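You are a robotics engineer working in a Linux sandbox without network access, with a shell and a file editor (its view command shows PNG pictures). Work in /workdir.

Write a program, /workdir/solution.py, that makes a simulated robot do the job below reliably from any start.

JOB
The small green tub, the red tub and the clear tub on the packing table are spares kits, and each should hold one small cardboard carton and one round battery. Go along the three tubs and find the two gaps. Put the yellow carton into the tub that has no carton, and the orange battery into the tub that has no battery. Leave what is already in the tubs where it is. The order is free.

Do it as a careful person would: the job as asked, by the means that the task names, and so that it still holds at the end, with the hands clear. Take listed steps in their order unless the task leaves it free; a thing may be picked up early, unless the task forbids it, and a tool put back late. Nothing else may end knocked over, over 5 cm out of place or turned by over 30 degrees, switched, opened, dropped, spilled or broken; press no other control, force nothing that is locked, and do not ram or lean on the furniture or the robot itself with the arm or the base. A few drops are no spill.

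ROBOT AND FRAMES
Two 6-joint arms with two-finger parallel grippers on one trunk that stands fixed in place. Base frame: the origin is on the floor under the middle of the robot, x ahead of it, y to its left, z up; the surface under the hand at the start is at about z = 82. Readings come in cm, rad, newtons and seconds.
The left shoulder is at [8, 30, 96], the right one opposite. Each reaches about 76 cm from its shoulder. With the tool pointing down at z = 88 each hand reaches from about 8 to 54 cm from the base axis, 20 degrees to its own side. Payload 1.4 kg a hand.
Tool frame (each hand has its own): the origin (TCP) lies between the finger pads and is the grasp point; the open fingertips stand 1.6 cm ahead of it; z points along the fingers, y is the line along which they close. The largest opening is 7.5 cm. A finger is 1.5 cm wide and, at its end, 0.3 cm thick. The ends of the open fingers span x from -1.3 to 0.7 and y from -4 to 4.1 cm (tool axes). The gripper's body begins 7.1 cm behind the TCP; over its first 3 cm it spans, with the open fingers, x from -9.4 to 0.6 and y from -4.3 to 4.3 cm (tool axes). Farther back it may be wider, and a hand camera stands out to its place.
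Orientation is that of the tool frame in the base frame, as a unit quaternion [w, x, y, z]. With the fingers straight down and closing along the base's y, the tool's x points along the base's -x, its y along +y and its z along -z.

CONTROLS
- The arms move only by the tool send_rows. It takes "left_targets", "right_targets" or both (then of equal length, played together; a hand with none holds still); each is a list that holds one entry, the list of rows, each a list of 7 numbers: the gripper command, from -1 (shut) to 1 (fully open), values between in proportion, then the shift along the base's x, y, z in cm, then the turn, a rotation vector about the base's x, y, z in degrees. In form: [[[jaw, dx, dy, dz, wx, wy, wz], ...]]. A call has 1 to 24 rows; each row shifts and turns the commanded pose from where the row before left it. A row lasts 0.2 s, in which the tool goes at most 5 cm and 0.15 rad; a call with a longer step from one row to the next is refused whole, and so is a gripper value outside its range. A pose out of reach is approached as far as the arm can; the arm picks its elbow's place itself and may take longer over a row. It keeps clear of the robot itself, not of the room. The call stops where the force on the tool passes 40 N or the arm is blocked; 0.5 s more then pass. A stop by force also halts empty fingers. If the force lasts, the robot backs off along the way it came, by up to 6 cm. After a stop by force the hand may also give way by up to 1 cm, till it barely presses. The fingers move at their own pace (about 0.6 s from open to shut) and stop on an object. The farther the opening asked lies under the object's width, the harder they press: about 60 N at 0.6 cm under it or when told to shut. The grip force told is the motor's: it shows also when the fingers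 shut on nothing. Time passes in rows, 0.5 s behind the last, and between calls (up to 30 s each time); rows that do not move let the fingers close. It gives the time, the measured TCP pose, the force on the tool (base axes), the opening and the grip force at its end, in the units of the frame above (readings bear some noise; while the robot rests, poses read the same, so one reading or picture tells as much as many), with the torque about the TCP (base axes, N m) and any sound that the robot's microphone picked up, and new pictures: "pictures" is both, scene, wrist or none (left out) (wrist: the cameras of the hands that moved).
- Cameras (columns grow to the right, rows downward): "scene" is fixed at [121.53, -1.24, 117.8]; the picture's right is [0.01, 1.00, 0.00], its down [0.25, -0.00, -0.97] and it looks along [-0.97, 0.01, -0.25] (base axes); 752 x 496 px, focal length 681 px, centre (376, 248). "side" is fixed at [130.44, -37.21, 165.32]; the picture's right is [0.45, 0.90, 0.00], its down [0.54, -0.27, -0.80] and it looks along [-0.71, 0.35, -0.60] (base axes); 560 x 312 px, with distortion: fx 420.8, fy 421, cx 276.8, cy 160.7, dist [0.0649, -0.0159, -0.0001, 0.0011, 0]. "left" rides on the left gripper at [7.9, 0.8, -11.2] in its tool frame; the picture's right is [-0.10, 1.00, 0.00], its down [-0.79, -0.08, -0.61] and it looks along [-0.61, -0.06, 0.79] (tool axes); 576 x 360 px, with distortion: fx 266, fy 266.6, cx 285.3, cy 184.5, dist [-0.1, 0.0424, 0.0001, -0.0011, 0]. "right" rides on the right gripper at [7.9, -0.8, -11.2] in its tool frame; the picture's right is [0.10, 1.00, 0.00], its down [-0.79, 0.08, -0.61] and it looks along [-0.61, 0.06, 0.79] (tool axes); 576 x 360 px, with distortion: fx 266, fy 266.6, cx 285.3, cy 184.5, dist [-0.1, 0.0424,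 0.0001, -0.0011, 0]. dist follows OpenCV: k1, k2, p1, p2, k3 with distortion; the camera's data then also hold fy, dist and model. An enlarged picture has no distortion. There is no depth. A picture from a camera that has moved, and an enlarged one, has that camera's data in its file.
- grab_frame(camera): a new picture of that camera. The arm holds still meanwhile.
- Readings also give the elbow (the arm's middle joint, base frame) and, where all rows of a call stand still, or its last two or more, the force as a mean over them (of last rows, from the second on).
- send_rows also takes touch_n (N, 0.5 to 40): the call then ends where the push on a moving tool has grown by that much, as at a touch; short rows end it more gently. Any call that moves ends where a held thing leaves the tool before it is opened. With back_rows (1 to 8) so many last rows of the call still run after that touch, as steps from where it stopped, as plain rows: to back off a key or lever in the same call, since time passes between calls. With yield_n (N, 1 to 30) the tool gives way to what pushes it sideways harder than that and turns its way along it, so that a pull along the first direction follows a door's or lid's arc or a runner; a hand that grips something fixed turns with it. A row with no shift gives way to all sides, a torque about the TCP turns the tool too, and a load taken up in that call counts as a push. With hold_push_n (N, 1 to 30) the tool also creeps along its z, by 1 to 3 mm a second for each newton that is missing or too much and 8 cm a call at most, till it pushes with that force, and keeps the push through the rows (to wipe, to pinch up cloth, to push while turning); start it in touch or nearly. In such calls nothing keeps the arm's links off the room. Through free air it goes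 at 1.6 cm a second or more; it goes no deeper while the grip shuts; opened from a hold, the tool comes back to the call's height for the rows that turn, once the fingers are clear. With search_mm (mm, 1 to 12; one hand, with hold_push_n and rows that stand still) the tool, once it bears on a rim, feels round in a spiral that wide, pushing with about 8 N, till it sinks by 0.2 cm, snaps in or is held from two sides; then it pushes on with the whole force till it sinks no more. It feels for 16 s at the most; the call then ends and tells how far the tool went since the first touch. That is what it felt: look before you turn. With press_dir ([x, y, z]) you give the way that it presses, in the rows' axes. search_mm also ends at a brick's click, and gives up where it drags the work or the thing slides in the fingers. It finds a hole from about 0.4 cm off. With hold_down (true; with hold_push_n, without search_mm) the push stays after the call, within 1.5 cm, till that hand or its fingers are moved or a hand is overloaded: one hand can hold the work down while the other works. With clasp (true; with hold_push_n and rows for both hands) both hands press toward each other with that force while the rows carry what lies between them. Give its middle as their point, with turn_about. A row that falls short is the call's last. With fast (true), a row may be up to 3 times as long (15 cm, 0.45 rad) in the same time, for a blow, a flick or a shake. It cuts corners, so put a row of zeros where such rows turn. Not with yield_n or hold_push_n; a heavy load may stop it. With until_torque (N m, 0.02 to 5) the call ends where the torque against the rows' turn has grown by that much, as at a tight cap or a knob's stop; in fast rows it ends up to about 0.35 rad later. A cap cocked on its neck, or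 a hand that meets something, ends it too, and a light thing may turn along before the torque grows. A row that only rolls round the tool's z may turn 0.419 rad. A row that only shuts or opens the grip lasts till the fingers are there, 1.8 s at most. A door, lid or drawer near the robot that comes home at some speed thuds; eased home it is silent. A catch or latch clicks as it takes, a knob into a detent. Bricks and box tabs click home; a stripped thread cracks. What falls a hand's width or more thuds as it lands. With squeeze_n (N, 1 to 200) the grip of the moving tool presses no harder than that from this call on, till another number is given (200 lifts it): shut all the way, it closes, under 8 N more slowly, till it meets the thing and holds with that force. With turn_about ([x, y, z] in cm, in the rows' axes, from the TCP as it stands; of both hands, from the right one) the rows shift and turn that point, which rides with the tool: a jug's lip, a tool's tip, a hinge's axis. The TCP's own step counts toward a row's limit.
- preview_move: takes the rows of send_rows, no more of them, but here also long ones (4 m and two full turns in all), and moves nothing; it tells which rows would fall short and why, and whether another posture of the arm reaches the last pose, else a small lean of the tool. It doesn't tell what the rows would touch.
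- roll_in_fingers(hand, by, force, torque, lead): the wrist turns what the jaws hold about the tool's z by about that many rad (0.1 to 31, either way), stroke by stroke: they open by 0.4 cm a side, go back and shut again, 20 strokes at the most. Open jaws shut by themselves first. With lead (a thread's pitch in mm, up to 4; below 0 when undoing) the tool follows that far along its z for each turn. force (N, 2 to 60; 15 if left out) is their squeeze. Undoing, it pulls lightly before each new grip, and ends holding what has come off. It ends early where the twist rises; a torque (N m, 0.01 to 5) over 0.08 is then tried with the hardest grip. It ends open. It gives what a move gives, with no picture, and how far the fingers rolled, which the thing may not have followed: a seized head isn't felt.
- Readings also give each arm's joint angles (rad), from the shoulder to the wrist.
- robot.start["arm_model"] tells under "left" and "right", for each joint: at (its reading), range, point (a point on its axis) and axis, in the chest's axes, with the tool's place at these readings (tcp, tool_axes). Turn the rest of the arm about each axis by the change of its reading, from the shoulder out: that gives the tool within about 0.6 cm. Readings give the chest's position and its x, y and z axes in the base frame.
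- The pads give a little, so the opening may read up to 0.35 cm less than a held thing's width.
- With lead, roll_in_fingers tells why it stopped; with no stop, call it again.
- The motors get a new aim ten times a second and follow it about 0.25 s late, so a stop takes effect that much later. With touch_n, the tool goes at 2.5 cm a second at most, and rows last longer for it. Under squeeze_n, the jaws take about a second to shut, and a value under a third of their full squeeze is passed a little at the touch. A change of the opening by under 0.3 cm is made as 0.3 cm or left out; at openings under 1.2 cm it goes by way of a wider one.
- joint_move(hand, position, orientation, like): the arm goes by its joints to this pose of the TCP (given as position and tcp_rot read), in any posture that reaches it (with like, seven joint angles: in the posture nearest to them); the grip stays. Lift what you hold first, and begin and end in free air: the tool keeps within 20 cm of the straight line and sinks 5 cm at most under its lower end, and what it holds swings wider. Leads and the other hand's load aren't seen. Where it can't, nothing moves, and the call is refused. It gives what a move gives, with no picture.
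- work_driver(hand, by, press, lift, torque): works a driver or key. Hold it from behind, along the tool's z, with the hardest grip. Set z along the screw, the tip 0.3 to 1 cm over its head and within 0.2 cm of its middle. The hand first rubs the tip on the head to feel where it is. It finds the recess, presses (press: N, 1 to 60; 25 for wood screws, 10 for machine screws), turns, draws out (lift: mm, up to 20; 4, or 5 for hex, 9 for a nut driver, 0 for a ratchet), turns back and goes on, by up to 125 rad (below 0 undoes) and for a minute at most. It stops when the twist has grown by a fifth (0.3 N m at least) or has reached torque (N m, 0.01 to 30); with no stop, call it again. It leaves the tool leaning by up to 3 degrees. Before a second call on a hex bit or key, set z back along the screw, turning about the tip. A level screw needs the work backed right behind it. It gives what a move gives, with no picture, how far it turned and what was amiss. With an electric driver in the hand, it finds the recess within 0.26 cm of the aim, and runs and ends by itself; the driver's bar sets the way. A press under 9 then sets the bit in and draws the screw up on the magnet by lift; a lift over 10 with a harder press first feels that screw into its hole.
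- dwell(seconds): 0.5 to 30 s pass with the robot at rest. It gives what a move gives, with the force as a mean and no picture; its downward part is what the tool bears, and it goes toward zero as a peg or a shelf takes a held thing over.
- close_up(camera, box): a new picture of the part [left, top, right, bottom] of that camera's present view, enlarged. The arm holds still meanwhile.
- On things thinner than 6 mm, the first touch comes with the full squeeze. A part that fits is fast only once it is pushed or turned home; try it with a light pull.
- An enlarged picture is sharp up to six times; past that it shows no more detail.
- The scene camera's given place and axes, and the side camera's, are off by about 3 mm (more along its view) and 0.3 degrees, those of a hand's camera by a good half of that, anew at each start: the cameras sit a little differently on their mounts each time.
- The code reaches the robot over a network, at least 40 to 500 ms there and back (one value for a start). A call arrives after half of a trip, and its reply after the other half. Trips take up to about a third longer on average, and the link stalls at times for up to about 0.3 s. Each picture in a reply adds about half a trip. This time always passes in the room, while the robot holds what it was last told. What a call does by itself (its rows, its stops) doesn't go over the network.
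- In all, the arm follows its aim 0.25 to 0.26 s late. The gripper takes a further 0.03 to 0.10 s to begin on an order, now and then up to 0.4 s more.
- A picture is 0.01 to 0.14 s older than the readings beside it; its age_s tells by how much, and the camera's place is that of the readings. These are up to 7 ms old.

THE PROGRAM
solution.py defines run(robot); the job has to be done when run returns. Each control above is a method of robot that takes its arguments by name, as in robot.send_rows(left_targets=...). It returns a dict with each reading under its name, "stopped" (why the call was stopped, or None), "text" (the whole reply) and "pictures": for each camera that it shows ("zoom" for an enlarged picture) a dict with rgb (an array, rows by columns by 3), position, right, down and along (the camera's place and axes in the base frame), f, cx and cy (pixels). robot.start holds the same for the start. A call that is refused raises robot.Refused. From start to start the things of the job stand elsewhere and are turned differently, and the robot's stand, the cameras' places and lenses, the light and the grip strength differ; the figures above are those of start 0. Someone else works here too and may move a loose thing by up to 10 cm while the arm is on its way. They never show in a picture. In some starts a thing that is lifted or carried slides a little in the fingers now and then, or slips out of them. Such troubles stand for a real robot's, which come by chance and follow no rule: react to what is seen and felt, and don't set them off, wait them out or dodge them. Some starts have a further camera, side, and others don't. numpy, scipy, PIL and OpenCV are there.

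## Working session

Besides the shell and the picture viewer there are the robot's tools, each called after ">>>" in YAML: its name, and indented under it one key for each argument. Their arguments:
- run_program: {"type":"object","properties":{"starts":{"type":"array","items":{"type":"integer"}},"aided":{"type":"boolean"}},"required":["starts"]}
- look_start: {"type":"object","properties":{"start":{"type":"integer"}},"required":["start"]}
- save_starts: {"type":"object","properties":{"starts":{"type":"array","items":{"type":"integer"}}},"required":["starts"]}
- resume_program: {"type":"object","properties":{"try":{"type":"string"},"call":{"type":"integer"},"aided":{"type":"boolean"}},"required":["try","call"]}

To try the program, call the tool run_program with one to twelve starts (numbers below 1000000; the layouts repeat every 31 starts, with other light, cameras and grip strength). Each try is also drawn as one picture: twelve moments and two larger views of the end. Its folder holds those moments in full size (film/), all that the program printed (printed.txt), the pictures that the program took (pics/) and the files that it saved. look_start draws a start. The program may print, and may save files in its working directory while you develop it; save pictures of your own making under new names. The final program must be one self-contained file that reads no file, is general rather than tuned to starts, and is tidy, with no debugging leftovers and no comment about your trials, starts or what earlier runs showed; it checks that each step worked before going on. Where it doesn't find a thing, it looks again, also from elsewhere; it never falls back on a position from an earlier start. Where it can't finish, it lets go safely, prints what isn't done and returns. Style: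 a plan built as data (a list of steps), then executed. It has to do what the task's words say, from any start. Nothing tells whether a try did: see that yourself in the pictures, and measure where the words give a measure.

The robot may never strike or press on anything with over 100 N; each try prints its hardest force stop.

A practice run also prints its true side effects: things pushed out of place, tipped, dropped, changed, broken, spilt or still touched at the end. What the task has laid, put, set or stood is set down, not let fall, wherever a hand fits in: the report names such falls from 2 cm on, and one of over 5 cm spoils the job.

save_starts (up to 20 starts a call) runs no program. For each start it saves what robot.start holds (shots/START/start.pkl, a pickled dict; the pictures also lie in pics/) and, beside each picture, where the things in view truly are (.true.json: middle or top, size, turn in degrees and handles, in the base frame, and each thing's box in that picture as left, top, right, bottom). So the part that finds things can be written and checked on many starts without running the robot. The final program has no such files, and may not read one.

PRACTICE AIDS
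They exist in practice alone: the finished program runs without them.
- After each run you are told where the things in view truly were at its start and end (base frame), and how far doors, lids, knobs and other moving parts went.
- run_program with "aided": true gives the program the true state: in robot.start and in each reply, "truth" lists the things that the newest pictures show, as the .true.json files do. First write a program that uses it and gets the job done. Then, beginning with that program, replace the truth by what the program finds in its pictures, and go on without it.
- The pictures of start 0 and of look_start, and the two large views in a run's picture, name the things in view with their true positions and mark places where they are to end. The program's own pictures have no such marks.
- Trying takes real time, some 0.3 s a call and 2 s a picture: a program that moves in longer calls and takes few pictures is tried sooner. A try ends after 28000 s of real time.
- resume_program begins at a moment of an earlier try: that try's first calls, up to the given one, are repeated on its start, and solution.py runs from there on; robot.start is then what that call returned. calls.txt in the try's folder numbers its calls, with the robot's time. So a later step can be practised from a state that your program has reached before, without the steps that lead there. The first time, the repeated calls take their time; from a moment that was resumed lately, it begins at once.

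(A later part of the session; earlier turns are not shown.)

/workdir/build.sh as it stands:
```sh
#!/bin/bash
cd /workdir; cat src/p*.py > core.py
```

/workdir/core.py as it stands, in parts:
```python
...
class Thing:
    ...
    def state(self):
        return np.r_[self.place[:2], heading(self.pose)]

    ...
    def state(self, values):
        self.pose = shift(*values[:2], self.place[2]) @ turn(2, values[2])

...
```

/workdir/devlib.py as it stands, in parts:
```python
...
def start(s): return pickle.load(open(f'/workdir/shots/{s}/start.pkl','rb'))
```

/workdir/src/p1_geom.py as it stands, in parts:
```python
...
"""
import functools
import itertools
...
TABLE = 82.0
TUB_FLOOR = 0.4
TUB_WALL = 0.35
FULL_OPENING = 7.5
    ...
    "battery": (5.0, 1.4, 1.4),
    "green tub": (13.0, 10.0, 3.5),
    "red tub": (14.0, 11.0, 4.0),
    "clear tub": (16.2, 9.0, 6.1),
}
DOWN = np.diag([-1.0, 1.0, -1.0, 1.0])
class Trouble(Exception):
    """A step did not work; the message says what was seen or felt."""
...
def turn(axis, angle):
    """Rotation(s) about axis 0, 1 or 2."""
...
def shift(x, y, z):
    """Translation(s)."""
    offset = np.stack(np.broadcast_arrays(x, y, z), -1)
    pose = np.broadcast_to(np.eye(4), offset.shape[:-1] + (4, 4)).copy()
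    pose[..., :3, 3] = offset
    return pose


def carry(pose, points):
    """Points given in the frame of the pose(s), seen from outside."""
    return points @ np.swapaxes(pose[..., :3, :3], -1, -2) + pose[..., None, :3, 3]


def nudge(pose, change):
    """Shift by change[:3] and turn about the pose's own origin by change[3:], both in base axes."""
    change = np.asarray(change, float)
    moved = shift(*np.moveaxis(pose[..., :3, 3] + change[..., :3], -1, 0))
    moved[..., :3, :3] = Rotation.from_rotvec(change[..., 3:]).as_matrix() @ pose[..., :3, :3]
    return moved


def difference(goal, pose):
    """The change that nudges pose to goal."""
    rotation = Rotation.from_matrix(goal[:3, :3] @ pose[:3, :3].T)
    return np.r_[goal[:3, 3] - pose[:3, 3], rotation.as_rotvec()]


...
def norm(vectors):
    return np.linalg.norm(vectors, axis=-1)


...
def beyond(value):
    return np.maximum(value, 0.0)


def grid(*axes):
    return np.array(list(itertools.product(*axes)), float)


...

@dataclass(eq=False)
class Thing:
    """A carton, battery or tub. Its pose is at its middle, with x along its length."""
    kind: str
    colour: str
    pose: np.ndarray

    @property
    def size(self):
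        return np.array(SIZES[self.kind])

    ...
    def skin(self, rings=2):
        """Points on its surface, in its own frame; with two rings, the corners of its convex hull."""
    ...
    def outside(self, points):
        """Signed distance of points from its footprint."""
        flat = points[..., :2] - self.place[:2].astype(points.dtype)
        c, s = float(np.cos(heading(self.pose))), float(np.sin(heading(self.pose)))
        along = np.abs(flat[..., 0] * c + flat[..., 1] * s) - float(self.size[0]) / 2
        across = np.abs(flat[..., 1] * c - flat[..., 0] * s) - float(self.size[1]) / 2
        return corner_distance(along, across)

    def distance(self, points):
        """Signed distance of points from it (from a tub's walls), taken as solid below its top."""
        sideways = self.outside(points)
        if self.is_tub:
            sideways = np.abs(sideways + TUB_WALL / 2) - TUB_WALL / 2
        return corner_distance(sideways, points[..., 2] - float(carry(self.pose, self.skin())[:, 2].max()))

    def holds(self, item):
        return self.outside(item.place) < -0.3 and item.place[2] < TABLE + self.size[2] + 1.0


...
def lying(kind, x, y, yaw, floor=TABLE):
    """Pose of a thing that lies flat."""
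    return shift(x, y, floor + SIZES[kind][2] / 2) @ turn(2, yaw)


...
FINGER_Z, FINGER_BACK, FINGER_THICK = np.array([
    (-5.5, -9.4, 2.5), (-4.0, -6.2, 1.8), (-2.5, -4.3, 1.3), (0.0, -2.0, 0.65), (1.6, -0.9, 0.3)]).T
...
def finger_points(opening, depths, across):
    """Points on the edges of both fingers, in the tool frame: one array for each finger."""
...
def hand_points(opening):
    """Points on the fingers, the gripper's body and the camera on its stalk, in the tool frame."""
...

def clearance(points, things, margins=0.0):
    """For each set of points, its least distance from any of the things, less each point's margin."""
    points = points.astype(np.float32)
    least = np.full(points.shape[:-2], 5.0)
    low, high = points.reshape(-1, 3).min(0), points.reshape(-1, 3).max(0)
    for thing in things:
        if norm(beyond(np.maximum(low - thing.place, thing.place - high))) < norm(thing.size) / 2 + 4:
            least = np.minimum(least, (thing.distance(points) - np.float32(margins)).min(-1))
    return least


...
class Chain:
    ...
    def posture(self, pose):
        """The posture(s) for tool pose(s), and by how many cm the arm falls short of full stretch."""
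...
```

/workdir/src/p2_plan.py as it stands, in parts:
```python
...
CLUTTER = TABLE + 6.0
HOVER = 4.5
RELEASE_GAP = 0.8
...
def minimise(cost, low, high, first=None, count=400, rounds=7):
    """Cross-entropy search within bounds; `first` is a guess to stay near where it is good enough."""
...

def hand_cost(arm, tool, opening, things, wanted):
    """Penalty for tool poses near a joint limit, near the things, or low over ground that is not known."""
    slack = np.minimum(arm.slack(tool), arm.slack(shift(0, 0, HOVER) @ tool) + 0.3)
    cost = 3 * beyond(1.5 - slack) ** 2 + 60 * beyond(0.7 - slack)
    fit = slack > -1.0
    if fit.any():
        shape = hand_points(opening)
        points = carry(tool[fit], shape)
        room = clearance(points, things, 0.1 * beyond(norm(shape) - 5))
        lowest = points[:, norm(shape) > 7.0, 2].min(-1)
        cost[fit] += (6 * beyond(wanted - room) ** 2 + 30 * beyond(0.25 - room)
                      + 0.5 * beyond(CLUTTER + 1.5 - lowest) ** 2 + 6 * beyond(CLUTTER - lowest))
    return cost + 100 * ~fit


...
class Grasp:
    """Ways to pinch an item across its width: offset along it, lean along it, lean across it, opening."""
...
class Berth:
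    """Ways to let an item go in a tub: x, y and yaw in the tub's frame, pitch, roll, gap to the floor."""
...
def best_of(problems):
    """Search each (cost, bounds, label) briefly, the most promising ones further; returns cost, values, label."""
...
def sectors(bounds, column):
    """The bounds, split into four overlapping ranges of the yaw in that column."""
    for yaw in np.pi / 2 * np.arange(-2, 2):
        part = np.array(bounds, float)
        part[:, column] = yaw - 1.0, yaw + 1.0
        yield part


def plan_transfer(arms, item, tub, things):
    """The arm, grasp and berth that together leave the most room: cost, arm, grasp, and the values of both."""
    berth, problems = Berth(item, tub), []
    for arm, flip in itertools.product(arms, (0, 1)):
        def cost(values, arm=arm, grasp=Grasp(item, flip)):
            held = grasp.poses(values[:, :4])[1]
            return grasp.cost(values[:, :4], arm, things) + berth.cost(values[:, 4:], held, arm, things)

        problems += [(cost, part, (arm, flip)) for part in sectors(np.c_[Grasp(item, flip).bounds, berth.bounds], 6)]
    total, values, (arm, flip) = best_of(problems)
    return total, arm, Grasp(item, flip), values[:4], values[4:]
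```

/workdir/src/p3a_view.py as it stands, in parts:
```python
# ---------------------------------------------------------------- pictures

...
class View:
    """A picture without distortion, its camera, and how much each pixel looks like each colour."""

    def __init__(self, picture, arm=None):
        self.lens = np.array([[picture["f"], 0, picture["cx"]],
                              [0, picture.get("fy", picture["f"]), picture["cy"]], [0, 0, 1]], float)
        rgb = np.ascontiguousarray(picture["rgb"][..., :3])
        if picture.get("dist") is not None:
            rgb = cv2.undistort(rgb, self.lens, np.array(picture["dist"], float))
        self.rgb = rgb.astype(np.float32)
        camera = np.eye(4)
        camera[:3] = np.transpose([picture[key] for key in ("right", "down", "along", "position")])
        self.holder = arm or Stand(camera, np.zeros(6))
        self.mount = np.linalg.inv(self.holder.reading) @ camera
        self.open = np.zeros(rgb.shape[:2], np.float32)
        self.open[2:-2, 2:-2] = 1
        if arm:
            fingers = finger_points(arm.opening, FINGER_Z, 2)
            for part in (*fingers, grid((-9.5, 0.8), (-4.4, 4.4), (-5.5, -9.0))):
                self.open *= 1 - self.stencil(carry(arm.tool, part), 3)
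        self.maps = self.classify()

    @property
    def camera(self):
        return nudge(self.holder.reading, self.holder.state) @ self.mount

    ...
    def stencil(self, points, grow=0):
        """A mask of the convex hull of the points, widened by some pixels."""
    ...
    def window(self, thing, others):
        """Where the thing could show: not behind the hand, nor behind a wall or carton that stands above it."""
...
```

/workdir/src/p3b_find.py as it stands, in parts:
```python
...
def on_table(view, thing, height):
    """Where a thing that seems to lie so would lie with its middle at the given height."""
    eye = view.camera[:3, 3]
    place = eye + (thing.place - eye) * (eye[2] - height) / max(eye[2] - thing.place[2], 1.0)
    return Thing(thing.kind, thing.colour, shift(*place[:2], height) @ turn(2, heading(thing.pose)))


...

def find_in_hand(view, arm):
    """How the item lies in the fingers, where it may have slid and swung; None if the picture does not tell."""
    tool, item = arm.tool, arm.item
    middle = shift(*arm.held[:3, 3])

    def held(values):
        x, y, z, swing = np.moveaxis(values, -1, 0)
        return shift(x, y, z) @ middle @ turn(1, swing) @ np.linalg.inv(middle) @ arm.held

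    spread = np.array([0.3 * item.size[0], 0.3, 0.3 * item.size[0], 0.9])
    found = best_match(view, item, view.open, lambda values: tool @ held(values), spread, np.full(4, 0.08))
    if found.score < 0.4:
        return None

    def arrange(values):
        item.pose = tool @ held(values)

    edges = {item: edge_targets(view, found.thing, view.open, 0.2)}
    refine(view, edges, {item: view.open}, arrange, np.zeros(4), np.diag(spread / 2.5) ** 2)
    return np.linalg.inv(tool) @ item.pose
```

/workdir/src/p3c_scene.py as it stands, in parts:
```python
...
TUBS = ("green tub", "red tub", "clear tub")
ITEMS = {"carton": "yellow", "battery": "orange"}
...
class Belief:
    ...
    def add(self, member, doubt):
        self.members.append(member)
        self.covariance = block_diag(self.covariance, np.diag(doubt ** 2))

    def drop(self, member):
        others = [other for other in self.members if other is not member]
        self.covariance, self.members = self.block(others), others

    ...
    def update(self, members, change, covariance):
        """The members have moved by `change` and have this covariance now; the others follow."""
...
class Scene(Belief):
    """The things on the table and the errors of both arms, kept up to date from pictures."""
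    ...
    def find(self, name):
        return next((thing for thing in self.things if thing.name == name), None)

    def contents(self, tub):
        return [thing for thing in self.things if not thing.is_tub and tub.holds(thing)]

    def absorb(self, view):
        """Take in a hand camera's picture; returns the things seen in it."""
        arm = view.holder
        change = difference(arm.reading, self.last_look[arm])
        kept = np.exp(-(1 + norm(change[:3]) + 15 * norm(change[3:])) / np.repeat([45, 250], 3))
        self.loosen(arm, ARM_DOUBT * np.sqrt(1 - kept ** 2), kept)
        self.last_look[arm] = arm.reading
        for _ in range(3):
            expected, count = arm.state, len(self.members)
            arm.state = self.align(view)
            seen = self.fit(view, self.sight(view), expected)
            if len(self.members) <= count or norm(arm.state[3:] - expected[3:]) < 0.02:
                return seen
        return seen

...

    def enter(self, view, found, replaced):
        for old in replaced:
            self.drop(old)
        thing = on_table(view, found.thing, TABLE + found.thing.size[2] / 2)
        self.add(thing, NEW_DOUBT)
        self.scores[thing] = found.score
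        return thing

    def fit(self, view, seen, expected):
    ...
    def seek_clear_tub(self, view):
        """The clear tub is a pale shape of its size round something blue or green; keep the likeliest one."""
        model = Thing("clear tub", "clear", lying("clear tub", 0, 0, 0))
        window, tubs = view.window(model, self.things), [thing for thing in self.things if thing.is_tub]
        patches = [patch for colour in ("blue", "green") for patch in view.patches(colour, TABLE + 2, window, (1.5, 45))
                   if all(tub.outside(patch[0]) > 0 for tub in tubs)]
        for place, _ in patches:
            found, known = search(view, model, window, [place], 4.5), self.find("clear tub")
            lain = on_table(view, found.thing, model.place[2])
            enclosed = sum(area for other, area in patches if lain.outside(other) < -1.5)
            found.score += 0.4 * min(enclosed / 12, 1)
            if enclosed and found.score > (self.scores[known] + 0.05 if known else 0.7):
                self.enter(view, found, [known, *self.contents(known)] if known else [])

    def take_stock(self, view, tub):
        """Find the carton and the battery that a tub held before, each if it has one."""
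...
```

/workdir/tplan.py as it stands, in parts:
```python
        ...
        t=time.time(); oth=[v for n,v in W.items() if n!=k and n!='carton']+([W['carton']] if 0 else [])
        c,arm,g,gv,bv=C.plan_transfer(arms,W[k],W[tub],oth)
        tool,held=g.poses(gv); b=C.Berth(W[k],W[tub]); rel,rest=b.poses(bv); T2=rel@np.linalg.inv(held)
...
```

```bash
cd /workdir; cp -r src src_bak1; python - <<'E'
import re
def sub(f,a,b):
    s=open(f).read(); assert s.count(a)==1,(f,a,s.count(a)); open(f,'w').write(s.replace(a,b))
f='src/p1_geom.py'
sub(f,'''    def distance(self, points):
        """Signed distance of points from it (from a tub's walls), taken as solid below its top."""
        sideways = self.outside(points)
        if self.is_tub:
            sideways = np.abs(sideways + TUB_WALL / 2) - TUB_WALL / 2
''','''    def distance(self, points, slim=True):
        """Signed distance of points from it, taken as solid below its top; slim points may enter a tub."""
        sideways = self.outside(points)
        if self.is_tub:
            sideways = np.where(slim, np.abs(sideways + TUB_WALL / 2) - TUB_WALL / 2, sideways)
''')
sub(f,'''def clearance(points, things, margins=0.0):''','''def clearance(points, things, margins=0.0, slim=True):''')
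sub(f,'''(thing.distance(points) - np.float32(margins))''','''(thing.distance(points, slim) - np.float32(margins))''')
f='src/p2_plan.py'
sub(f,'''def hand_cost(''','''def headroom(points, things):
    """Height of points over what may stand unseen; between the robot and the tubs the table is open."""
    tubs = np.array([thing.place for thing in things if thing.is_tub])
    bearings, bearing = tubs[:, 1] / tubs[:, 0], points[..., 1] / np.maximum(points[..., 0], 1)
    open_table = (bearing > bearings.min()) & (bearing < bearings.max()) & (points[..., 0] < np.median(tubs[:, 0]))
    return points[..., 2] - CLUTTER + 2.5 * open_table


def hand_cost(''')
sub(f,'''        points = carry(tool[fit], shape)
        room = clearance(points, things, 0.1 * beyond(norm(shape) - 5))
        lowest = points[:, norm(shape) > 7.0, 2].min(-1)
        cost[fit] += (6 * beyond(wanted - room) ** 2 + 30 * beyond(0.25 - room)
                      + 0.5 * beyond(CLUTTER + 1.5 - lowest) ** 2 + 6 * beyond(CLUTTER - lowest))
''','''        points, slim = carry(tool[fit], shape), norm(shape) < 7.0
        room = clearance(points, things, 0.1 * beyond(norm(shape) - 5), slim)
        above = headroom(points[:, ~slim], things).min(-1)
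        cost[fit] += (6 * beyond(wanted - room) ** 2 + 30 * beyond(0.25 - room)
                      + 0.5 * beyond(1.5 - above) ** 2 + 6 * beyond(-above))
''')
sub(f,'''def plan_transfer(arms, item, tub, things):
    """The arm, grasp and berth that together leave the most room: cost, arm, grasp, and the values of both."""''',
'''def plan_transfer(arms, item, tub, things):
    """The grasp that leaves the most room both at the item and in the tub: cost, arm, grasp and its values."""''')
sub(f,'''    return total, arm, Grasp(item, flip), values[:4], values[4:]
''','''    return total, arm, Grasp(item, flip), values[:4]


def plan_withdrawal(tool, opening, things):
    """Two poses that take the open fingers clear: a little back or up, then straight up."""
    blend = np.linspace(0, 1, 6)[:, None]
    steps = 2.0 * ((1 - blend) * (0, 0, 1) - blend * tool[:3, 2])
    ways = shift(*np.moveaxis(np.linspace(0.3, 1, 4)[:, None, None] * steps, -1, 0)) @ tool
    room = clearance(carry(ways, hand_points(opening)), things)
    first = ways[-1, np.argmax(room.min(0) + room.mean(0))]
    return [first, shift(0, 0, HOVER + 1) @ first]
''')
f='src/p3a_view.py'
sub(f,'''@dataclass(eq=False)
class Stand:
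    """What holds a fixed camera; `state` is how it truly lies off its reading."""
    reading: np.ndarray
    state: np.ndarray


''','')
sub(f,'''    """A picture without distortion, its camera, and how much each pixel looks like each colour."""

    def __init__(self, picture, arm=None):''','''    """A hand camera's picture without distortion, and how much each pixel looks like each colour."""

    def __init__(self, picture, arm):''')
sub(f,'''        self.holder = arm or Stand(camera, np.zeros(6))
        self.mount = np.linalg.inv(self.holder.reading) @ camera
''','''        self.arm, self.mount = arm, np.linalg.inv(arm.reading) @ camera
''')
sub(f,'''        if arm:
            fingers = finger_points(arm.opening, FINGER_Z, 2)
            for part in (*fingers, grid((-9.5, 0.8), (-4.4, 4.4), (-5.5, -9.0))):
                self.open *= 1 - self.stencil(carry(arm.tool, part), 3)
''','''        for part in (*finger_points(arm.opening, FINGER_Z, 2), grid((-9.5, 0.8), (-4.4, 4.4), (-5.5, -9.0))):
            self.open *= 1 - self.stencil(carry(arm.tool, part), 3)
''')
sub(f,'''nudge(self.holder.reading, self.holder.state) @ self.mount''','''self.arm.tool @ self.mount''')
f='src/p3c_scene.py'
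s=open(f).read().replace('view.holder','view.arm'); open(f,'w').write(s)
sub(f,'''    def enter(self, view, found, replaced):
        for old in replaced:
            self.drop(old)
        thing = on_table(view, found.thing, TABLE + found.thing.size[2] / 2)
''','''    def enter(self, view, found, replaced):
        """Put what was found in the place of the replaced things; the first of them keeps its identity."""
        thing = on_table(view, found.thing, TABLE + found.thing.size[2] / 2)
        for old in replaced:
            self.drop(old)
        if replaced and replaced[0].name == thing.name:
            replaced[0].pose, thing = thing.pose, replaced[0]
''')
sub(f,'''        window, tubs = view.window(model, self.things), [thing for thing in self.things if thing.is_tub]
''','''        window, tubs = view.window(model, self.things), [tub for tub in map(self.find, TUBS[:2]) if tub]
''')
E
cat > src/p4_arm.py <<'E'
# ---------------------------------------------------------------- moving an arm

SQUEEZE = 20
PRESS = 1.3


class Arm(Chain):
    """One arm. Goals are true poses; `state` is how the true tool lies off its reading, as last seen."""

    def __init__(self, robot, side):
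        super().__init__(robot.start["arm_model"][side], np.array(robot.start["chest position"]))
        self.robot, self.side = robot, side
        self.state = np.zeros(6)
        self.note(robot.start)
        self.command, self.jaw = self.reading, FULL_OPENING
        self.item, self.held = None, None

    def note(self, reply):
        w, x, y, z = reply[f"{self.side}_tcp_rot"]
        self.reading = shift(*reply[f"{self.side}_position"])
        self.reading[:3, :3] = Rotation.from_quat([x, y, z, w]).as_matrix()
        self.opening = reply[f"{self.side}_opening"]

    @property
    def tool(self):
        return nudge(self.reading, self.state)

    @property
    def blocked(self):
        """The tool trails its command by more than the soft joints explain."""
        lead = (self.command - self.reading)[:3, 3]
        return norm(lead[:2]) > 1.1 or lead[2] < -PRESS - 0.1

    def grips(self, item):
        return -0.45 < self.opening - item.size[1] < 0.3

    def shape(self):
        """Points on the hand and on what it holds, in the tool frame."""
        if self.item:
            return np.r_[hand_points(self.item.size[1]), carry(self.held, self.item.skin(6))]
        return hand_points(self.jaw)

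    def slack(self, pose):
        return super().slack(nudge(pose, -self.state))

    def within_reach(self, pose):
        """The pose in motor terms, drawn toward the shoulder as far as it has to be."""
        inward = (self.root - pose[:3, 3])[:2] / norm((self.root - pose[:3, 3])[:2])
        drawn = shift(*np.outer(inward, np.arange(0, 12, 0.1)), 0) @ pose
        slack = super().slack(drawn)
        return drawn[np.argmax(slack >= min(0.25, slack.max()))]

    def viewpoint(self, target, roll, distance=18.0):
        """A tool pose from which the hand's camera sees the target ahead of the fingertips, as steeply as can be."""
        azimuth = np.arctan2(*(target - self.root)[1::-1])
        tilt = np.radians(np.arange(0, 50, 2.0))
        poses = shift(*target) @ turn(2, azimuth) @ turn(1, -tilt) @ DOWN @ turn(2, roll) @ shift(1.0, 0, -distance)
        return poses[np.argmax(np.minimum(self.slack(poses), 1.5))]

    def send(self, poses, pace, **options):
        """Command the poses in turn, in rows of at most `pace` cm."""
        rows = []
        for pose in poses:
            change = difference(pose, self.command)
            count = int(max(norm(change[:3]) / pace, norm(change[3:]) / 0.12)) + 1
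            rows += [[2 * self.jaw / FULL_OPENING - 1, *change[:3] / count, *np.degrees(change[3:]) / count]] * count
            self.command = pose
        for first in range(0, len(rows), 24):
            try:
                reply = self.robot.send_rows(**{f"{self.side}_targets": [rows[first:first + 24]]}, **options)
            except self.robot.Refused as refusal:
                reply = {"stopped": f"refused: {refusal}"}
            else:
                self.note(reply)
            if reply["stopped"]:
                self.command = self.reading
                raise Trouble(reply["stopped"])

    def go(self, goals, pace):
        """Go straight from goal to goal."""
        self.send([self.within_reach(nudge(goal, -self.state)) for goal in goals], pace)

    def settle(self, goal, tolerance):
        """Go straight to the goal, adding the lead that the soft joints need; returns how far off it ends."""
        for _ in range(5):
            miss = difference(goal, self.tool)
            if self.blocked or (norm(miss[:3] * (1, 1, 0.6)) < tolerance and norm(miss[3:]) < 0.02):
                break
            self.send([self.within_reach(nudge(self.command, miss))], 0.8)
        return norm(difference(goal, self.tool)[:3])

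    def touch_down(self, depth):
        """Sink by at most the depth, until the tool rests lightly on something."""
        bottom = self.reading[2, 3] - depth
        for _ in range(4):
            before = self.reading[2, 3]
            if before < bottom + 0.15:
                break
            height = max(before - PRESS, bottom - 0.4)
            self.send([shift(0, 0, height - self.command[2, 3]) @ self.command], 0.5)
            if before - self.reading[2, 3] < 0.15:
                break

    def travel(self, goal, things):
        """Go to the goal by the joints, as low as the things and the unknown clutter allow."""
        goal = self.within_reach(nudge(goal, -self.state))
        ends = self.posture(np.array([self.command, goal]))[0]
        count = int(max(norm(difference(goal, self.command)[:3]) / 2.5, np.abs(ends[1] - ends[0]).max() / 0.12)) + 2
        level = self.pose(np.linspace(*ends, count))
        level[:, 2, 3] = np.linspace(self.command[2, 3], goal[2, 3], count)
        for height in np.arange(CLUTTER - 1, CLUTTER + 14):
            path = shift(0, 0, beyond(height - level[:, 2, 3])) @ level
            points = carry(nudge(path, self.state), self.shape())
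            if points[..., 2].min() > CLUTTER + 0.5 and clearance(points, things, slim=False).min() > 3.0:
                break
        self.send([self.within_reach(pose) for pose in path] + [goal], 3.0)

    def set_jaw(self, opening, rows=3):
        self.jaw = float(np.clip(opening, 0, FULL_OPENING))
        self.send([self.command] * rows, 1.0, squeeze_n=SQUEEZE)


E
cat > src/p5_job.py <<'E'
# ---------------------------------------------------------------- the job

SURVEY = ((56, 16), (56, -6), (48, 6), (62, 26), (64, 4), (46, 28), (46, -18), (36, 12), (36, -10), (52, 40), (60, -24))
ROLLS = (1.6, -1.6, 0.0)
ATTEMPTS = 8
AWKWARD = 45.0


class Job:
    """The steps of the job; each raises Trouble where it cannot be done."""

    def __init__(self, robot):
        self.robot = robot
        self.arms = [Arm(robot, side) for side in ("left", "right")]
        self.scene = Scene(self.arms)
        self.gaps, self.last_place = {}, {}

    def besides(self, item):
        return [thing for thing in self.scene.things if thing is not item]

    def tub(self, name):
        return self.scene.find(name) or self.locate(name)

    def park(self, arm):
        place = shift(30, 36 * np.sign(arm.root[1]), 96)
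        if norm(place[:3, 3] - arm.tool[:3, 3]) > 4:
            arm.travel(place @ DOWN, self.scene.things)

    def make_way(self, arm):
        self.park(next(other for other in self.arms if other is not arm))

    def look(self, arm, in_hand=False):
        """Take a picture with that hand's camera; returns it and the things seen in it."""
        reply = self.robot.grab_frame(camera=arm.side)
        arm.note(reply)
        view = View(reply["pictures"][arm.side], arm)
        if arm.item:
            if not arm.grips(arm.item):
                raise Trouble(f"the {arm.item.name} is no longer in the fingers")
            if in_hand:
                arm.held = find_in_hand(view)
            view.open *= 1 - view.stencil(carry(arm.tool @ arm.held, arm.item.skin()), 8)
        seen = self.scene.absorb(view)
        self.last_place.update({thing.name: thing.place.copy() for thing in seen})
        return view, seen

    def look_at(self, spot, roll, far_arm=False):
        """Look down on a spot of the table with the arm that is nearer to it, or with the other one."""
        target = np.r_[spot[:2], TABLE]
        arm = sorted(self.arms, key=lambda arm: norm(target - arm.root))[far_arm]
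        self.make_way(arm)
        arm.jaw = 0.0
        arm.travel(arm.viewpoint(target, roll * np.sign(arm.root[1])), self.scene.things)
        return self.look(arm)

    def locate(self, name):
        """See the thing afresh: where it last was, else in the tubs, else anywhere on the table."""
        last = [(self.last_place[name], roll) for roll in ROLLS] if name in self.last_place else []
        tubs = [(thing.place, ROLLS[0]) for thing in self.scene.things if thing.is_tub and last]
        for spot, roll in last + tubs + [(spot, roll) for roll in ROLLS[::-2] for spot in SURVEY]:
            view, seen = self.look_at(spot, roll)
            if name == "clear tub":
                self.scene.seek_clear_tub(view)
                seen = self.scene.absorb(view)
            if self.scene.find(name) in seen:
                return self.scene.find(name)
        raise Trouble(f"the {name} shows in no picture")

    # ------------------------------------------------------------ finding the gaps

    def find_tubs(self):
        for name in ("red tub", "green tub", "clear tub"):
            self.tub(name)

    def has(self, name, kind):
        """How clearly that tub showed a thing of this kind in it; 0 if it did not."""
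        stock = [thing for thing in self.scene.contents(self.tub(name)) if thing.colour != ITEMS[thing.kind]]
        return max((self.scene.scores[thing] for thing in stock if thing.kind == kind), default=0.0)

    def inspect(self, name, views=((ROLLS[0], False), (ROLLS[1], False))):
        """Look into a tub, from a second side too unless the first shows a full kit."""
        for roll, far_arm in views:
            view, _ = self.look_at(self.tub(name).place, roll, far_arm)
            if name == "clear tub":
                self.scene.seek_clear_tub(view)
                self.scene.absorb(view)
            self.scene.take_stock(view, self.tub(name))
            self.scene.absorb(view)
            if min(self.has(name, kind) for kind in ITEMS) > 0.6:
                break

    def find_gap(self, kind):
        for views in ([(ROLLS[2], False)], [(roll, True) for roll in ROLLS[:2]], None):
            (gap, least), (other, next_least), _ = sorted(((name, self.has(name, kind)) for name in TUBS),
                                                          key=lambda tub: tub[1])
            if next_least > least + 0.3:
                self.gaps[kind] = gap
                print(f"The {gap} has no {kind}.")
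                return
            for name in (gap, other) if views else ():
                self.inspect(name, views)
        raise Trouble(f"the pictures do not tell whether the {gap} or the {other} lacks a {kind}")

    # ------------------------------------------------------------ filling a gap

    def hover(self, arm, goal, things):
        """Bring the hand over the goal, clear of all things; returns its height over the goal."""
        heights = np.arange(HOVER, HOVER + 5, 0.5)
        room = clearance(carry(shift(0, 0, heights) @ goal, arm.shape()), things, slim=False)
        height = heights[np.argmax(np.minimum(room, 1.5))]
        self.make_way(arm)
        arm.travel(shift(0, 0, height + 1) @ goal, self.scene.things)
        arm.settle(shift(0, 0, height) @ goal, 0.5)
        return height

    def descend(self, arm, aim, height):
        """Lower the hand onto aim() in steps, correcting it from a picture at each; returns how far off it ends."""
        first = aim()
        for level in np.linspace(height, 0, int(height / 1.6) + 2)[1:]:
            drift = difference(aim(), first)
            if norm(drift[:3]) > 2.5 or norm(drift[3:]) > 0.3:
                raise Trouble("what the hand was going for has moved")
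            arm.settle(shift(0, 0, height) @ aim(), 0.15)
            miss, height = arm.settle(shift(0, 0, level) @ aim(), 0.2 if level else 0.15), level
            if arm.blocked:
                break
            if level:
                self.look(arm)
        return miss + height

    def pick(self, item, tub):
        _, arm, grasp, values = plan_transfer(self.arms, item, tub, self.besides(item))
        arm.jaw, planned = values[3], item.pose
        height = self.hover(arm, grasp.poses(values)[0], self.besides(item))
        if item not in self.look(arm)[1]:
            raise Trouble(f"the {item.name} is not where it was")
        moved = difference(item.pose, planned)
        if norm(moved[:3]) > 2.0 or norm(moved[3:]) > 0.25:
            raise Trouble(f"the {item.name} has moved")
        if self.descend(arm, lambda: grasp.poses(values)[0], height) > 0.7:
            raise Trouble(f"the fingers are held up above the {item.name}")
        if item.kind == "battery":
            arm.touch_down(1.2)
            arm.set_jaw(item.size[1] + 0.5)
            arm.touch_down(0.5)
        arm.set_jaw(0, 6)
        if not arm.grips(item):
            opening = arm.opening
            arm.set_jaw(values[3])
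            raise Trouble(f"the fingers shut to {opening:.1f} cm, which is not the width of the {item.name}")
        if item in self.scene.things:
            self.scene.drop(item)
        arm.item, arm.held, self.source = item, grasp.poses(values)[1], item.place.copy()
        arm.go([shift(0, 0, height + 1.5) @ arm.tool], 1.5)
        self.look(arm, in_hand=True)

    def set_down(self, arm, tub, limit=AWKWARD):
        item, berth = arm.item, Berth(arm.item, tub)

        def cost(values):
            return berth.cost(values, arm.held, arm, self.scene.things)

        def aim():
            return berth.poses(values)[0] @ np.linalg.inv(arm.held)

        planned, values, _ = best_of([(cost, part, None) for part in sectors(berth.bounds, 2)])
        if planned > limit:
            self.put_back(arm)
            raise Trouble(f"the {item.name} was held in a way that does not fit into the {tub.name}")
        height, first = self.hover(arm, aim(), self.scene.things), aim()
        self.look(arm, in_hand=True)
        values, adjusted = minimise(cost, *berth.bounds, values)
        change = difference(aim(), first)
        if adjusted > planned + 3 or norm(change[:3]) > 3.0 or norm(change[3:]) > 0.35:
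            raise Trouble(f"the {item.name} or the {tub.name} has shifted")
        if self.descend(arm, aim, height) > 0.9:
            raise Trouble(f"the {item.name} is held up above the floor")
        room = clearance(carry(arm.tool, hand_points(item.size[1] + RELEASE_GAP)), self.scene.things)
        arm.touch_down(min(values[5], room) + 0.4)
        arm.set_jaw(item.size[1] + RELEASE_GAP, 4)
        arm.item, item.pose = None, berth.poses(values)[1]
        self.scene.add(item, LANDING_DOUBT)
        self.last_place[item.name] = item.place.copy()
        arm.go(plan_withdrawal(arm.tool, arm.jaw, self.scene.things), 0.8)

    def put_back(self, arm):
        """Set the held item down on the table where it was taken from."""
        spot = Thing("red tub", "", lying("red tub", *self.source[:2], 0, TABLE - TUB_FLOOR))
        self.set_down(arm, spot, np.inf)

    def back_off(self):
        """After trouble: note what has been lost from the fingers, and lift the hands out of everything."""
        for arm in self.arms:
            arm.note(self.robot.dwell(seconds=0.5))
            if arm.item and not arm.grips(arm.item):
                self.last_place[arm.item.name], arm.item = arm.tool[:3, 3], None
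            rise = CLUTTER + 1.5 - carry(arm.tool, arm.shape())[:, 2].min()
            if rise > 1.5:
                arm.go([shift(0, 0, rise) @ arm.tool], 1.2)

    @property
    def carrier(self):
        return next((arm for arm in self.arms if arm.item), None)

    def fill_gap(self, kind):
        """Carry the item to its tub until a new picture shows it lying there."""
        if kind not in self.gaps:
            raise Trouble(f"it is not known which tub lacks a {kind}")
        for attempt in range(ATTEMPTS + 1):
            tub = self.tub(self.gaps[kind])
            item = self.carrier.item if self.carrier else self.locate(f"{ITEMS[kind]} {kind}")
            if not self.carrier and tub.holds(item):
                return
            try:
                if attempt < ATTEMPTS:
                    if not self.carrier:
                        self.pick(item, tub)
                    self.set_down(self.carrier, tub)
            except Trouble as trouble:
                print(f"Going again: {trouble}.")
                self.back_off()
        raise Trouble(f"the {item.name} is not in the {tub.name} after {ATTEMPTS} attempts")

    def let_go(self):
        """Leave nothing in the hands."""
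        self.back_off()
        if self.carrier:
            self.put_back(self.carrier)

    def clear_hands(self):
        self.let_go()
        for arm in self.arms:
            self.park(arm)


PLAN = [
    ("find the three tubs", Job.find_tubs),
    *[(f"look into the {name}", Job.inspect, name) for name in TUBS],
    *[(f"find the tub that has no {kind}", Job.find_gap, kind) for kind in ITEMS],
    *[(f"put the {colour} {kind} into its tub", Job.fill_gap, kind) for kind, colour in ITEMS.items()],
    ("move the hands clear", Job.clear_hands),
]


def run(robot):
    job = Job(robot)
    for title, step, *arguments in PLAN:
        try:
            step(job, *arguments)
        except Trouble as trouble:
            print(f"NOT DONE: {title}: {trouble}.")
            with contextlib.suppress(Trouble):
                job.let_go()
        else:
            print(f"Done: {title}.")
E
python - <<'E'
def sub(f,a,b):
    s=open(f).read(); assert s.count(a)==1,(f,a,s.count(a)); open(f,'w').write(s.replace(a,b))
sub('/workdir/src/p1_geom.py','import functools','import contextlib\nimport functools')
sub('/workdir/src/p3c_scene.py','CREEP =','LANDING_DOUBT = np.array([1.0, 1.0, 0.3])\nCREEP =')
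f='/workdir/src/p3b_find.py'
sub(f,'''def find_in_hand(view, arm):
    """How the item lies in the fingers, where it may have slid and swung; None if the picture does not tell."""
    tool, item = arm.tool, arm.item
''','''def find_in_hand(view):
    """How the item lies in the fingers, where it may have slid and swung; as before if the picture does not tell."""
    arm = view.arm
    tool, item = arm.tool, arm.item
''')
sub(f,'''    if found.score < 0.4:
        return None
''','''    if found.score < 0.4:
        return arm.held
''')
E
./build.sh; python -c "import core"; sed -i 's/c,arm,g,gv,bv=C.plan_transfer(arms,W\[k\],W\[tub\],oth)/c,arm,g,gv=C.plan_transfer(arms,W[k],W[tub],oth); B=C.Berth(W[k],W[tub]); H=g.poses(gv)[1]; c2,bv,_=C.best_of([(lambda v:B.cost(v,H,arm,oth),p,None) for p in C.sectors(B.bounds,2)])/; s/.c%.1f.%c,/"c%.1f %.1f"%(c,c2),/' tplan.py; (python tplan.py 1 6 14 22 > v/o1.txt &  python tplan.py 23 30 28 0 > v/o2.txt; wait); cat v/o1.txt v/o2.txt
```

```text
1 cart l c2.1 0.8 g [-1.03  0.52 -0.01  4.04] sl2.4 | b [-1.39  0.    1.57 -0.    0.32  0.1 ] tilt35 roll49 sl2.7 hand1.10 obj0.90 fall0.5 low88.0 t12.3
1 batt l c3.8 3.4 g [-0.37  0.36  0.07  3.09] sl8.2 | b [-3.6   1.51  1.04  0.11  0.55  0.86] tilt41 roll-74 sl2.0 hand0.47 obj1.14 fall1.1 low86.7 t14.3
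6 cart l c10.2 7.7 g [-0.54  0.56 -0.29  4.51] sl3.8 | b [0.05 0.16 1.73 0.23 0.53 0.1 ] tilt54 roll-34 sl1.5 hand0.42 obj0.48 fall1.4 low85.5 t10.6
6 batt l c8.0 4.7 g [1.29 0.15 0.25 2.45] sl2.3 | b [ 3.06  3.44 -0.    0.62  0.22  0.1 ] tilt46 roll-13 sl2.3 hand0.25 obj1.01 fall1.4 low86.7 t14.6
14 cart r c0.7 0.6 g [ 0.26  0.29 -0.    4.59] sl8.2 | b [-2.37 -0.    1.57  0.   -0.04  0.1 ] tilt17 roll18 sl2.6 hand1.03 obj0.90 fall0.2 low89.9 t10.2
14 batt l c15.4 2.7 g [0.49 0.26 0.01 2.92] sl2.6 | b [-4.42 -1.4   1.59 -0.11  0.53  0.95] tilt37 roll66 sl2.2 hand0.66 obj1.33 fall1.2 low87.3 t14.0
22 cart r c4.2 3.4 g [-1.41  0.5  -0.09  4.43] sl8.8 | b [-0.84 -0.1  -1.53  0.09 -0.37  0.35] tilt40 roll38 sl2.2 hand0.81 obj0.80 fall1.1 low88.0 t10.2
22 batt l c10.4 7.0 g [ 1.28  0.26 -0.33  3.4 ] sl2.3 | b [ 3.35 -3.16  0.09  0.62  0.    0.17] tilt51 roll-20 sl2.0 hand0.26 obj0.91 fall1.5 low85.7 t14.6
23 cart r c1.8 1.2 g [-0.66  0.52 -0.    4.76] sl5.2 | b [-2.02  0.01 -1.56 -0.01  0.2   0.1 ] tilt32 roll35 sl2.4 hand0.89 obj0.88 fall0.4 low88.6 t10.5
23 batt l c7.6 7.6 g [1.3  0.08 0.07 3.18] sl2.3 | b [ 3.36  3.24 -0.05  0.77  0.09  0.1 ] tilt49 roll-13 sl2.1 hand0.26 obj1.04 fall1.6 low86.1 t14.6
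30 cart r c12.2 9.1 g [-1.72  0.57  0.19  3.8 ] sl12.7 | b [-0.28 -0.16 -1.64  0.25 -0.2   0.32] tilt49 roll33 sl1.6 hand0.33 obj0.50 fall1.4 low85.7 t11.0
30 batt l c14.8 12.0 g [-0.94  0.6  -0.05  3.56] sl2.2 | b [-2.6  -1.66  1.68  0.22  0.8   1.31] tilt47 roll84 sl1.7 hand0.25 obj0.69 fall1.8 low86.7 t14.5
28 cart l c1.2 0.7 g [ 0.01  0.67 -0.02  4.72] sl10.9 | b [-2.54  0.01 -1.57 -0.01 -0.11  0.1 ] tilt39 roll0 sl2.3 hand1.08 obj0.89 fall0.3 low87.1 t10.6
28 batt l c4.1 4.3 g [ 1.3   0.29 -0.03  3.09] sl8.0 | b [-2.52  2.98  0.    0.55  0.21  0.22] tilt49 roll-17 sl1.9 hand0.63 obj0.89 fall1.4 low85.5 t14.0
0 cart r c1.5 0.9 g [-1.    0.49 -0.07  4.6 ] sl9.3 | b [-2.12  0.    1.57  0.02 -0.16  0.1 ] tilt31 roll26 sl2.4 hand0.93 obj0.87 fall0.4 low88.9 t9.3
0 batt l c1.0 1.0 g [ 0.29  0.05 -0.03  3.45] sl3.9 | b [-4.12 -1.4   1.6  -0.33  0.4   0.1 ] tilt31 roll69 sl2.4 hand0.74 obj1.58 fall0.9 low87.8 t14.8
```

```bash
cd /workdir; python - <<'E'
def sub(f,a,b):
    s=open(f).read(); assert s.count(a)==1,(f,a,s.count(a)); open(f,'w').write(s.replace(a,b))
f='/workdir/src/p5_job.py'
sub(f,'''        if adjusted > planned + 3 or norm(change[:3]) > 3.0 or norm(change[3:]) > 0.35:
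''','''        gone = tub.colour and tub not in self.scene.things
        if gone or adjusted > planned + 3 or norm(change[:3]) > 3.0 or norm(change[3:]) > 0.35:
''')
E
./build.sh
cat > dev.py <<'E'
import sys; sys.path.insert(0,'/workdir')
import numpy as np, pickle, time, traceback, inspect, builtins, cv2
import core as C
np.set_printoptions(precision=2,suppress=True,linewidth=200)
def run(robot):
    log=[]; ev=[]; last={}
    class P:
        Refused=robot.Refused; start=robot.start
        def __getattr__(s,n):
            def f(**k):
                r=getattr(robot,n)(**k); last['r']=r; last['clock']=r.get('clock',0); return r
            return f
    def where(): return '>'.join(f.function for f in inspect.stack()[2:][::-1] if f.filename.endswith('core.py') and f.function not in('run','look_at'))
    def say(*a): ev.append('%6.1f '%last.get('clock',0)+' '.join(map(str,a)))
    look=C.Job.look
    def snap(j): return [(t.kind,t.colour,t.pose.copy(),j.scene.scores.get(t,0)) for t in j.scene.things]
    def mylook(j,arm,in_hand=False):
        e=dict(tag=where(),side=arm.side,state0=arm.state.copy(),held0=arm.held,item=arm.item and arm.item.kind,before=snap(j),in_hand=in_hand)
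        log.append(e)
        try: v,seen=look(j,arm,in_hand); e['seen']=[t.name for t in seen]
        finally:
            r=last['r']; e.update(pic=r['pictures'][arm.side],reading=arm.reading,opening=arm.opening,truth=r.get('truth'),state=arm.state.copy(),held=arm.held,things=snap(j),clock=r['clock'])
            say('LOOK',len(log)-1,arm.side[0],e['tag'],'tool',arm.tool[:3,3],'err',arm.state[:3],np.degrees(arm.state[3:]).round(1),e.get('seen'))
            if in_hand: d=C.difference(arm.held,e['held0']); say('   held change',d[:3],np.degrees(d[3:]).round(0),'opening',arm.opening)
        return v,seen
    C.Job.look=mylook
    def trace(o,n,fmt):
        f=getattr(o,n)
        def g(*a,**k):
            r=f(*a,**k); say('  ',n,fmt(a,r)); return r
        setattr(o,n,g)
    trace(C.Arm,'settle',lambda a,r:'z%.1f miss %s lead %s'%(a[1][2,3],C.difference(a[1],a[0].tool)[:3],(a[0].command-a[0].reading)[:3,3]))
    trace(C.Arm,'touch_down',lambda a,r:'depth %.2f z%.2f lead %s'%(a[1],a[0].tool[2,3],(a[0].command-a[0].reading)[:3,3]))
    trace(C.Arm,'set_jaw',lambda a,r:'%.2f -> %.2f'%(a[1],a[0].opening))
    trace(C,'best_of',lambda a,r:'cost %.1f %s'%r[:2])
    trace(C.Job,'inspect',lambda a,r:a[1]+' '+str({k:round(a[0].has(a[1],k),2) for k in C.ITEMS}))
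    def pr(*a):
        say('PRINT',*a)
        if not a[0].startswith(('Done','The')): builtins.print('%.0fs'%last.get('clock',0),*a)
    C.print=pr
    t=time.time()
    try: C.run(P())
    except Exception: builtins.print(traceback.format_exc()[-900:])
    builtins.print('looks',len(log),'real %.0f'%(time.time()-t))
    pickle.dump(log,open('log2.pkl','wb')); open('events.txt','w').write('\n'.join(ev)+'\n')
E
cp dev.py solution.py
```

```text
(no output)
```

>>> run_program:
  starts: [28,1]
  aided: true

```text
start 28: the program ran to its end; ended at 6 s after 3 calls; force stops 0; side effects: none; picture: runs/008_start28/film.png
truly, at the start (base frame, cm): valve carton middle [52.4, 3.0, 83.4], turned -134.0 degrees; finished badge tub middle [54.7, -10.2, 83.7], turned 45.0 degrees; rechargeable cell middle [47.0, 12.8, 82.7], turned 47.0 degrees; weak valve tub middle [66.0, 10.0, 84.0], turned 90.0 degrees; postal scale on button middle [53.7, -24.5, 85.6], slid to -0.0 (shut 0.0, open 0.2); postal scale tare button middle [53.7, -39.5, 85.6], slid to -0.0 (shut 0.0, open 0.2); rechargeable cell middle [59.6, 25.0, 83.1], turned 90.0 degrees; postal scale middle [63.0, -32.0, 83.7], turned -90.0 degrees; food box middle [64.0, 25.0, 85.0], turned -180.0 degrees; scale pan middle [66.5, -32.0, 86.6], slid to -0.0 (shut -0.2, open 0.8); valve carton middle [66.5, 25.0, 83.8], turned 90.0 degrees; rechargeable cell middle [56.8, -8.1, 83.1], turned 45.0 degrees; valve carton middle [63.5, 10.0, 83.8], turned 90.0 degrees; packed mailer middle [56.0, -57.0, 83.5], turned -86.0 degrees; stationery drawer middle [62.2, -53.7, 69.8], slid to 0.0 (shut 0.0, open 33.6); mailer drawer middle [62.2, 5.0, 69.8], slid to 0.0 (shut 0.0, open 33.6)
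truly, at the end (base frame, cm): valve carton middle [52.4, 3.0, 83.4], turned -134.0 degrees; finished badge tub middle [54.7, -10.2, 83.7], turned 45.0 degrees; rechargeable cell middle [47.0, 12.8, 82.7], turned 47.0 degrees; weak valve tub middle [66.0, 10.0, 84.0], turned 90.0 degrees; rechargeable cell middle [59.6, 25.0, 83.1], turned 90.0 degrees; food box middle [64.0, 25.0, 85.0], turned -180.0 degrees; valve carton middle [63.5, 10.0, 83.8], turned 90.0 degrees; valve carton middle [66.5, 25.0, 83.8], turned 90.0 degrees; postal scale tare button middle [53.7, -39.5, 85.6], slid to -0.0 (shut 0.0, open 0.2); postal scale on button middle [53.7, -24.5, 85.6], slid to -0.0 (shut 0.0, open 0.2); rechargeable cell middle [56.8, -8.1, 83.1], turned 45.0 degrees; upper die middle [79.5, 32.0, 93.9], slid to 5.5 (shut -0.2, open 5.7); mailer drawer middle [62.2, 5.0, 69.8], slid to 0.0 (shut 0.0, open 33.6); postal scale middle [63.0, -32.0, 83.7], turned -90.0 degrees; packed mailer middle [56.0, -57.0, 83.5], turned -86.0 degrees; scale pan middle [66.5, -32.0, 86.6], slid to -0.0 (shut -0.2, open 0.8)
truly, parts that move: postal scale on button slides from 0 (shut) to 2 (open) mm: -0 at the start, -0 to -0 on the way, -0 at the end; postal scale tare button slides from 0 (shut) to 2 (open) mm: -0 at the start, -0 to -0 on the way, -0 at the end; scale pan slides from -2 (shut) to 8 (open) mm: -0 at the start, -0 to -0 on the way, -0 at the end; stationery drawer slides from 0 (shut) to 336 (open) mm: 0 at the start, 0 to 0 on the way, 0 at the end; mailer drawer slides from 0 (shut) to 336 (open) mm: 0 at the start, 0 to 0 on the way, 0 at the end; upper die slides from -2 (shut) to 57 (open) mm: 55 at the start, 55 to 55 on the way, 55 at the end
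ile "/workdir/core.py", line 1114, in find_tubs
    self.tub(name)
    ~~~~~~~~^^^^^^
  File "/workdir/core.py", line 1063, in tub
    return self.scene.find(name) or self.locate(name)
                                    ~~~~~~~~~~~^^^^^^
  File "/workdir/core.py", line 1102, in locate
    view, seen = self.look_at(spot, roll)
                 ~~~~~~~~~~~~^^^^^^^^^^^^
  File "/workdir/core.py", line 1095, in look_at
    return self.look(arm)
           ~~~~~~~~~^^^^^
  File "solution.py", line 22, in mylook
    r=last['r']; e.update(pic=r['pictures'][arm.side],reading=arm.reading,opening=arm.opening,truth=r.get('truth'),state=arm.state.copy(),held=arm.held,things=snap(j),clock=r['clock'])
                                                                                                                                                                             ~^^^^^^^^^
KeyError: 'clock'

looks 1 real 6

start 1: the program ran to its end; ended at 5 s after 3 calls; force stops 0; side effects: none; picture: runs/008_start1/film.png
truly, at the start (base frame, cm): valve carton middle [50.6, -10.1, 83.4], turned -120.0 degrees; finished badge tub middle [60.1, 1.5, 83.7], turned -163.0 degrees; rechargeable cell middle [47.8, 19.5, 82.7], turned 115.0 degrees; weak valve tub middle [66.0, 15.0, 84.0], turned 90.0 degrees; postal scale tare button middle [53.7, -34.5, 85.6], slid to -0.0 (shut 0.0, open 0.2); postal scale on button middle [53.7, -19.5, 85.6], slid to -0.0 (shut 0.0, open 0.2); rechargeable cell middle [59.6, 30.0, 83.1], turned 90.0 degrees; postal scale middle [63.0, -27.0, 83.7], turned -90.0 degrees; food box middle [64.0, 30.0, 85.0], turned -180.0 degrees; valve carton middle [66.5, 30.0, 83.8], turned 90.0 degrees; scale pan middle [66.5, -27.0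, 86.6], slid to -0.0 (shut -0.2, open 0.8); packed mailer middle [56.0, -52.0, 83.5], turned -86.0 degrees; valve carton middle [63.5, 15.0, 83.8], turned 90.0 degrees; rechargeable cell middle [57.2, 0.6, 83.1], turned -163.0 degrees; stationery drawer middle [62.2, -48.7, 69.8], slid to 0.0 (shut 0.0, open 33.6); mailer drawer middle [62.2, 10.0, 69.8], slid to 0.0 (shut 0.0, open 33.6)
truly, at the end (base frame, cm): valve carton middle [50.6, -10.1, 83.4], turned -120.0 degrees; finished badge tub middle [60.1, 1.5, 83.7], turned -163.0 degrees; rechargeable cell middle [47.8, 19.5, 82.7], turned 115.0 degrees; weak valve tub middle [66.0, 15.0, 84.0], turned 90.0 degrees; valve carton middle [63.5, 15.0, 83.8], turned 90.0 degrees; rechargeable cell middle [59.6, 30.0, 83.1], turned 90.0 degrees; food box middle [64.0, 30.0, 85.0], turned -180.0 degrees; rechargeable cell middle [57.2, 0.6, 83.1], turned -163.0 degrees; valve carton middle [66.5, 30.0, 83.8], turned 90.0 degrees; postal scale tare button middle [53.7, -34.5, 85.6], slid to -0.0 (shut 0.0, open 0.2); postal scale on button middle [53.7, -19.5, 85.6], slid to -0.0 (shut 0.0, open 0.2); mailer drawer middle [62.2, 10.0, 69.8], slid to 0.0 (shut 0.0, open 33.6); packed mailer middle [56.0, -52.0, 83.5], turned -86.0 degrees; upper die middle [79.5, 37.0, 93.9], slid to 5.5 (shut -0.2, open 5.7); postal scale middle [63.0, -27.0, 83.7], turned -90.0 degrees; scale pan middle [66.5, -27.0, 86.6], slid to -0.0 (shut -0.2, open 0.8)
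truly, parts that move: postal scale tare button slides from 0 (shut) to 2 (open) mm: -0 at the start, -0 to -0 on the way, -0 at the end; postal scale on button slides from 0 (shut) to 2 (open) mm: -0 at the start, -0 to -0 on the way, -0 at the end; scale pan slides from -2 (shut) to 8 (open) mm: -0 at the start, -0 to -0 on the way, -0 at the end; stationery drawer slides from 0 (shut) to 336 (open) mm: 0 at the start, 0 to 0 on the way, 0 at the end; mailer drawer slides from 0 (shut) to 336 (open) mm: 0 at the start, 0 to 0 on the way, 0 at the end; upper die slides from -2 (shut) to 57 (open) mm: 55 at the start, 55 to 55 on the way, 55 at the end
ile "/workdir/core.py", line 1114, in find_tubs
    self.tub(name)
    ~~~~~~~~^^^^^^
  File "/workdir/core.py", line 1063, in tub
    return self.scene.find(name) or self.locate(name)
                                    ~~~~~~~~~~~^^^^^^
  File "/workdir/core.py", line 1102, in locate
    view, seen = self.look_at(spot, roll)
                 ~~~~~~~~~~~~^^^^^^^^^^^^
  File "/workdir/core.py", line 1095, in look_at
    return self.look(arm)
           ~~~~~~~~~^^^^^
  File "solution.py", line 22, in mylook
    r=last['r']; e.update(pic=r['pictures'][arm.side],reading=arm.reading,opening=arm.opening,truth=r.get('truth'),state=arm.state.copy(),held=arm.held,things=snap(j),clock=r['clock'])
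                                                                                                                                                                             ~^^^^^^^^^
KeyError: 'clock'

looks 1 real 5
```

```bash
cd /workdir; head -c 1500 runs/008_start1/printed.txt; cat runs/008_start1/calls.txt | cut -c1-200; python - <<'E'
def sub(f,a,b):
    s=open(f).read(); assert s.count(a)==1,(f,a,s.count(a)); open(f,'w').write(s.replace(a,b))
f='/workdir/src/p5_job.py'
sub(f,'''        reply = self.robot.grab_frame(camera=arm.side)
        arm.note(reply)
        view = View(reply["pictures"][arm.side], arm)
''','''        view = View(self.robot.grab_frame(camera=arm.side)["pictures"][arm.side], arm)
''')
sub('dev.py',"last['clock']=r.get('clock',0)","last['clock']=r.get('clock',last.get('clock',0))")
sub('dev.py',"clock=r['clock'])","clock=last['clock'])")
E
./build.sh; cp dev.py solution.py
```

```text
ile "/workdir/core.py", line 1114, in find_tubs
    self.tub(name)
    ~~~~~~~~^^^^^^
  File "/workdir/core.py", line 1063, in tub
    return self.scene.find(name) or self.locate(name)
                                    ~~~~~~~~~~~^^^^^^
  File "/workdir/core.py", line 1102, in locate
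    view, seen = self.look_at(spot, roll)
                 ~~~~~~~~~~~~^^^^^^^^^^^^
  File "/workdir/core.py", line 1095, in look_at
    return self.look(arm)
           ~~~~~~~~~^^^^^
  File "solution.py", line 22, in mylook
    r=last['r']; e.update(pic=r['pictures'][arm.side],reading=arm.reading,opening=arm.opening,truth=r.get('truth'),state=arm.state.copy(),held=arm.held,things=snap(j),clock=r['clock'])
                                                                                                                                                                             ~^^^^^^^^^
KeyError: 'clock'

looks 1 real 5
1 2.2 s send_rows
2 4.8 s send_rows
3 4.8 s grab_frame
```

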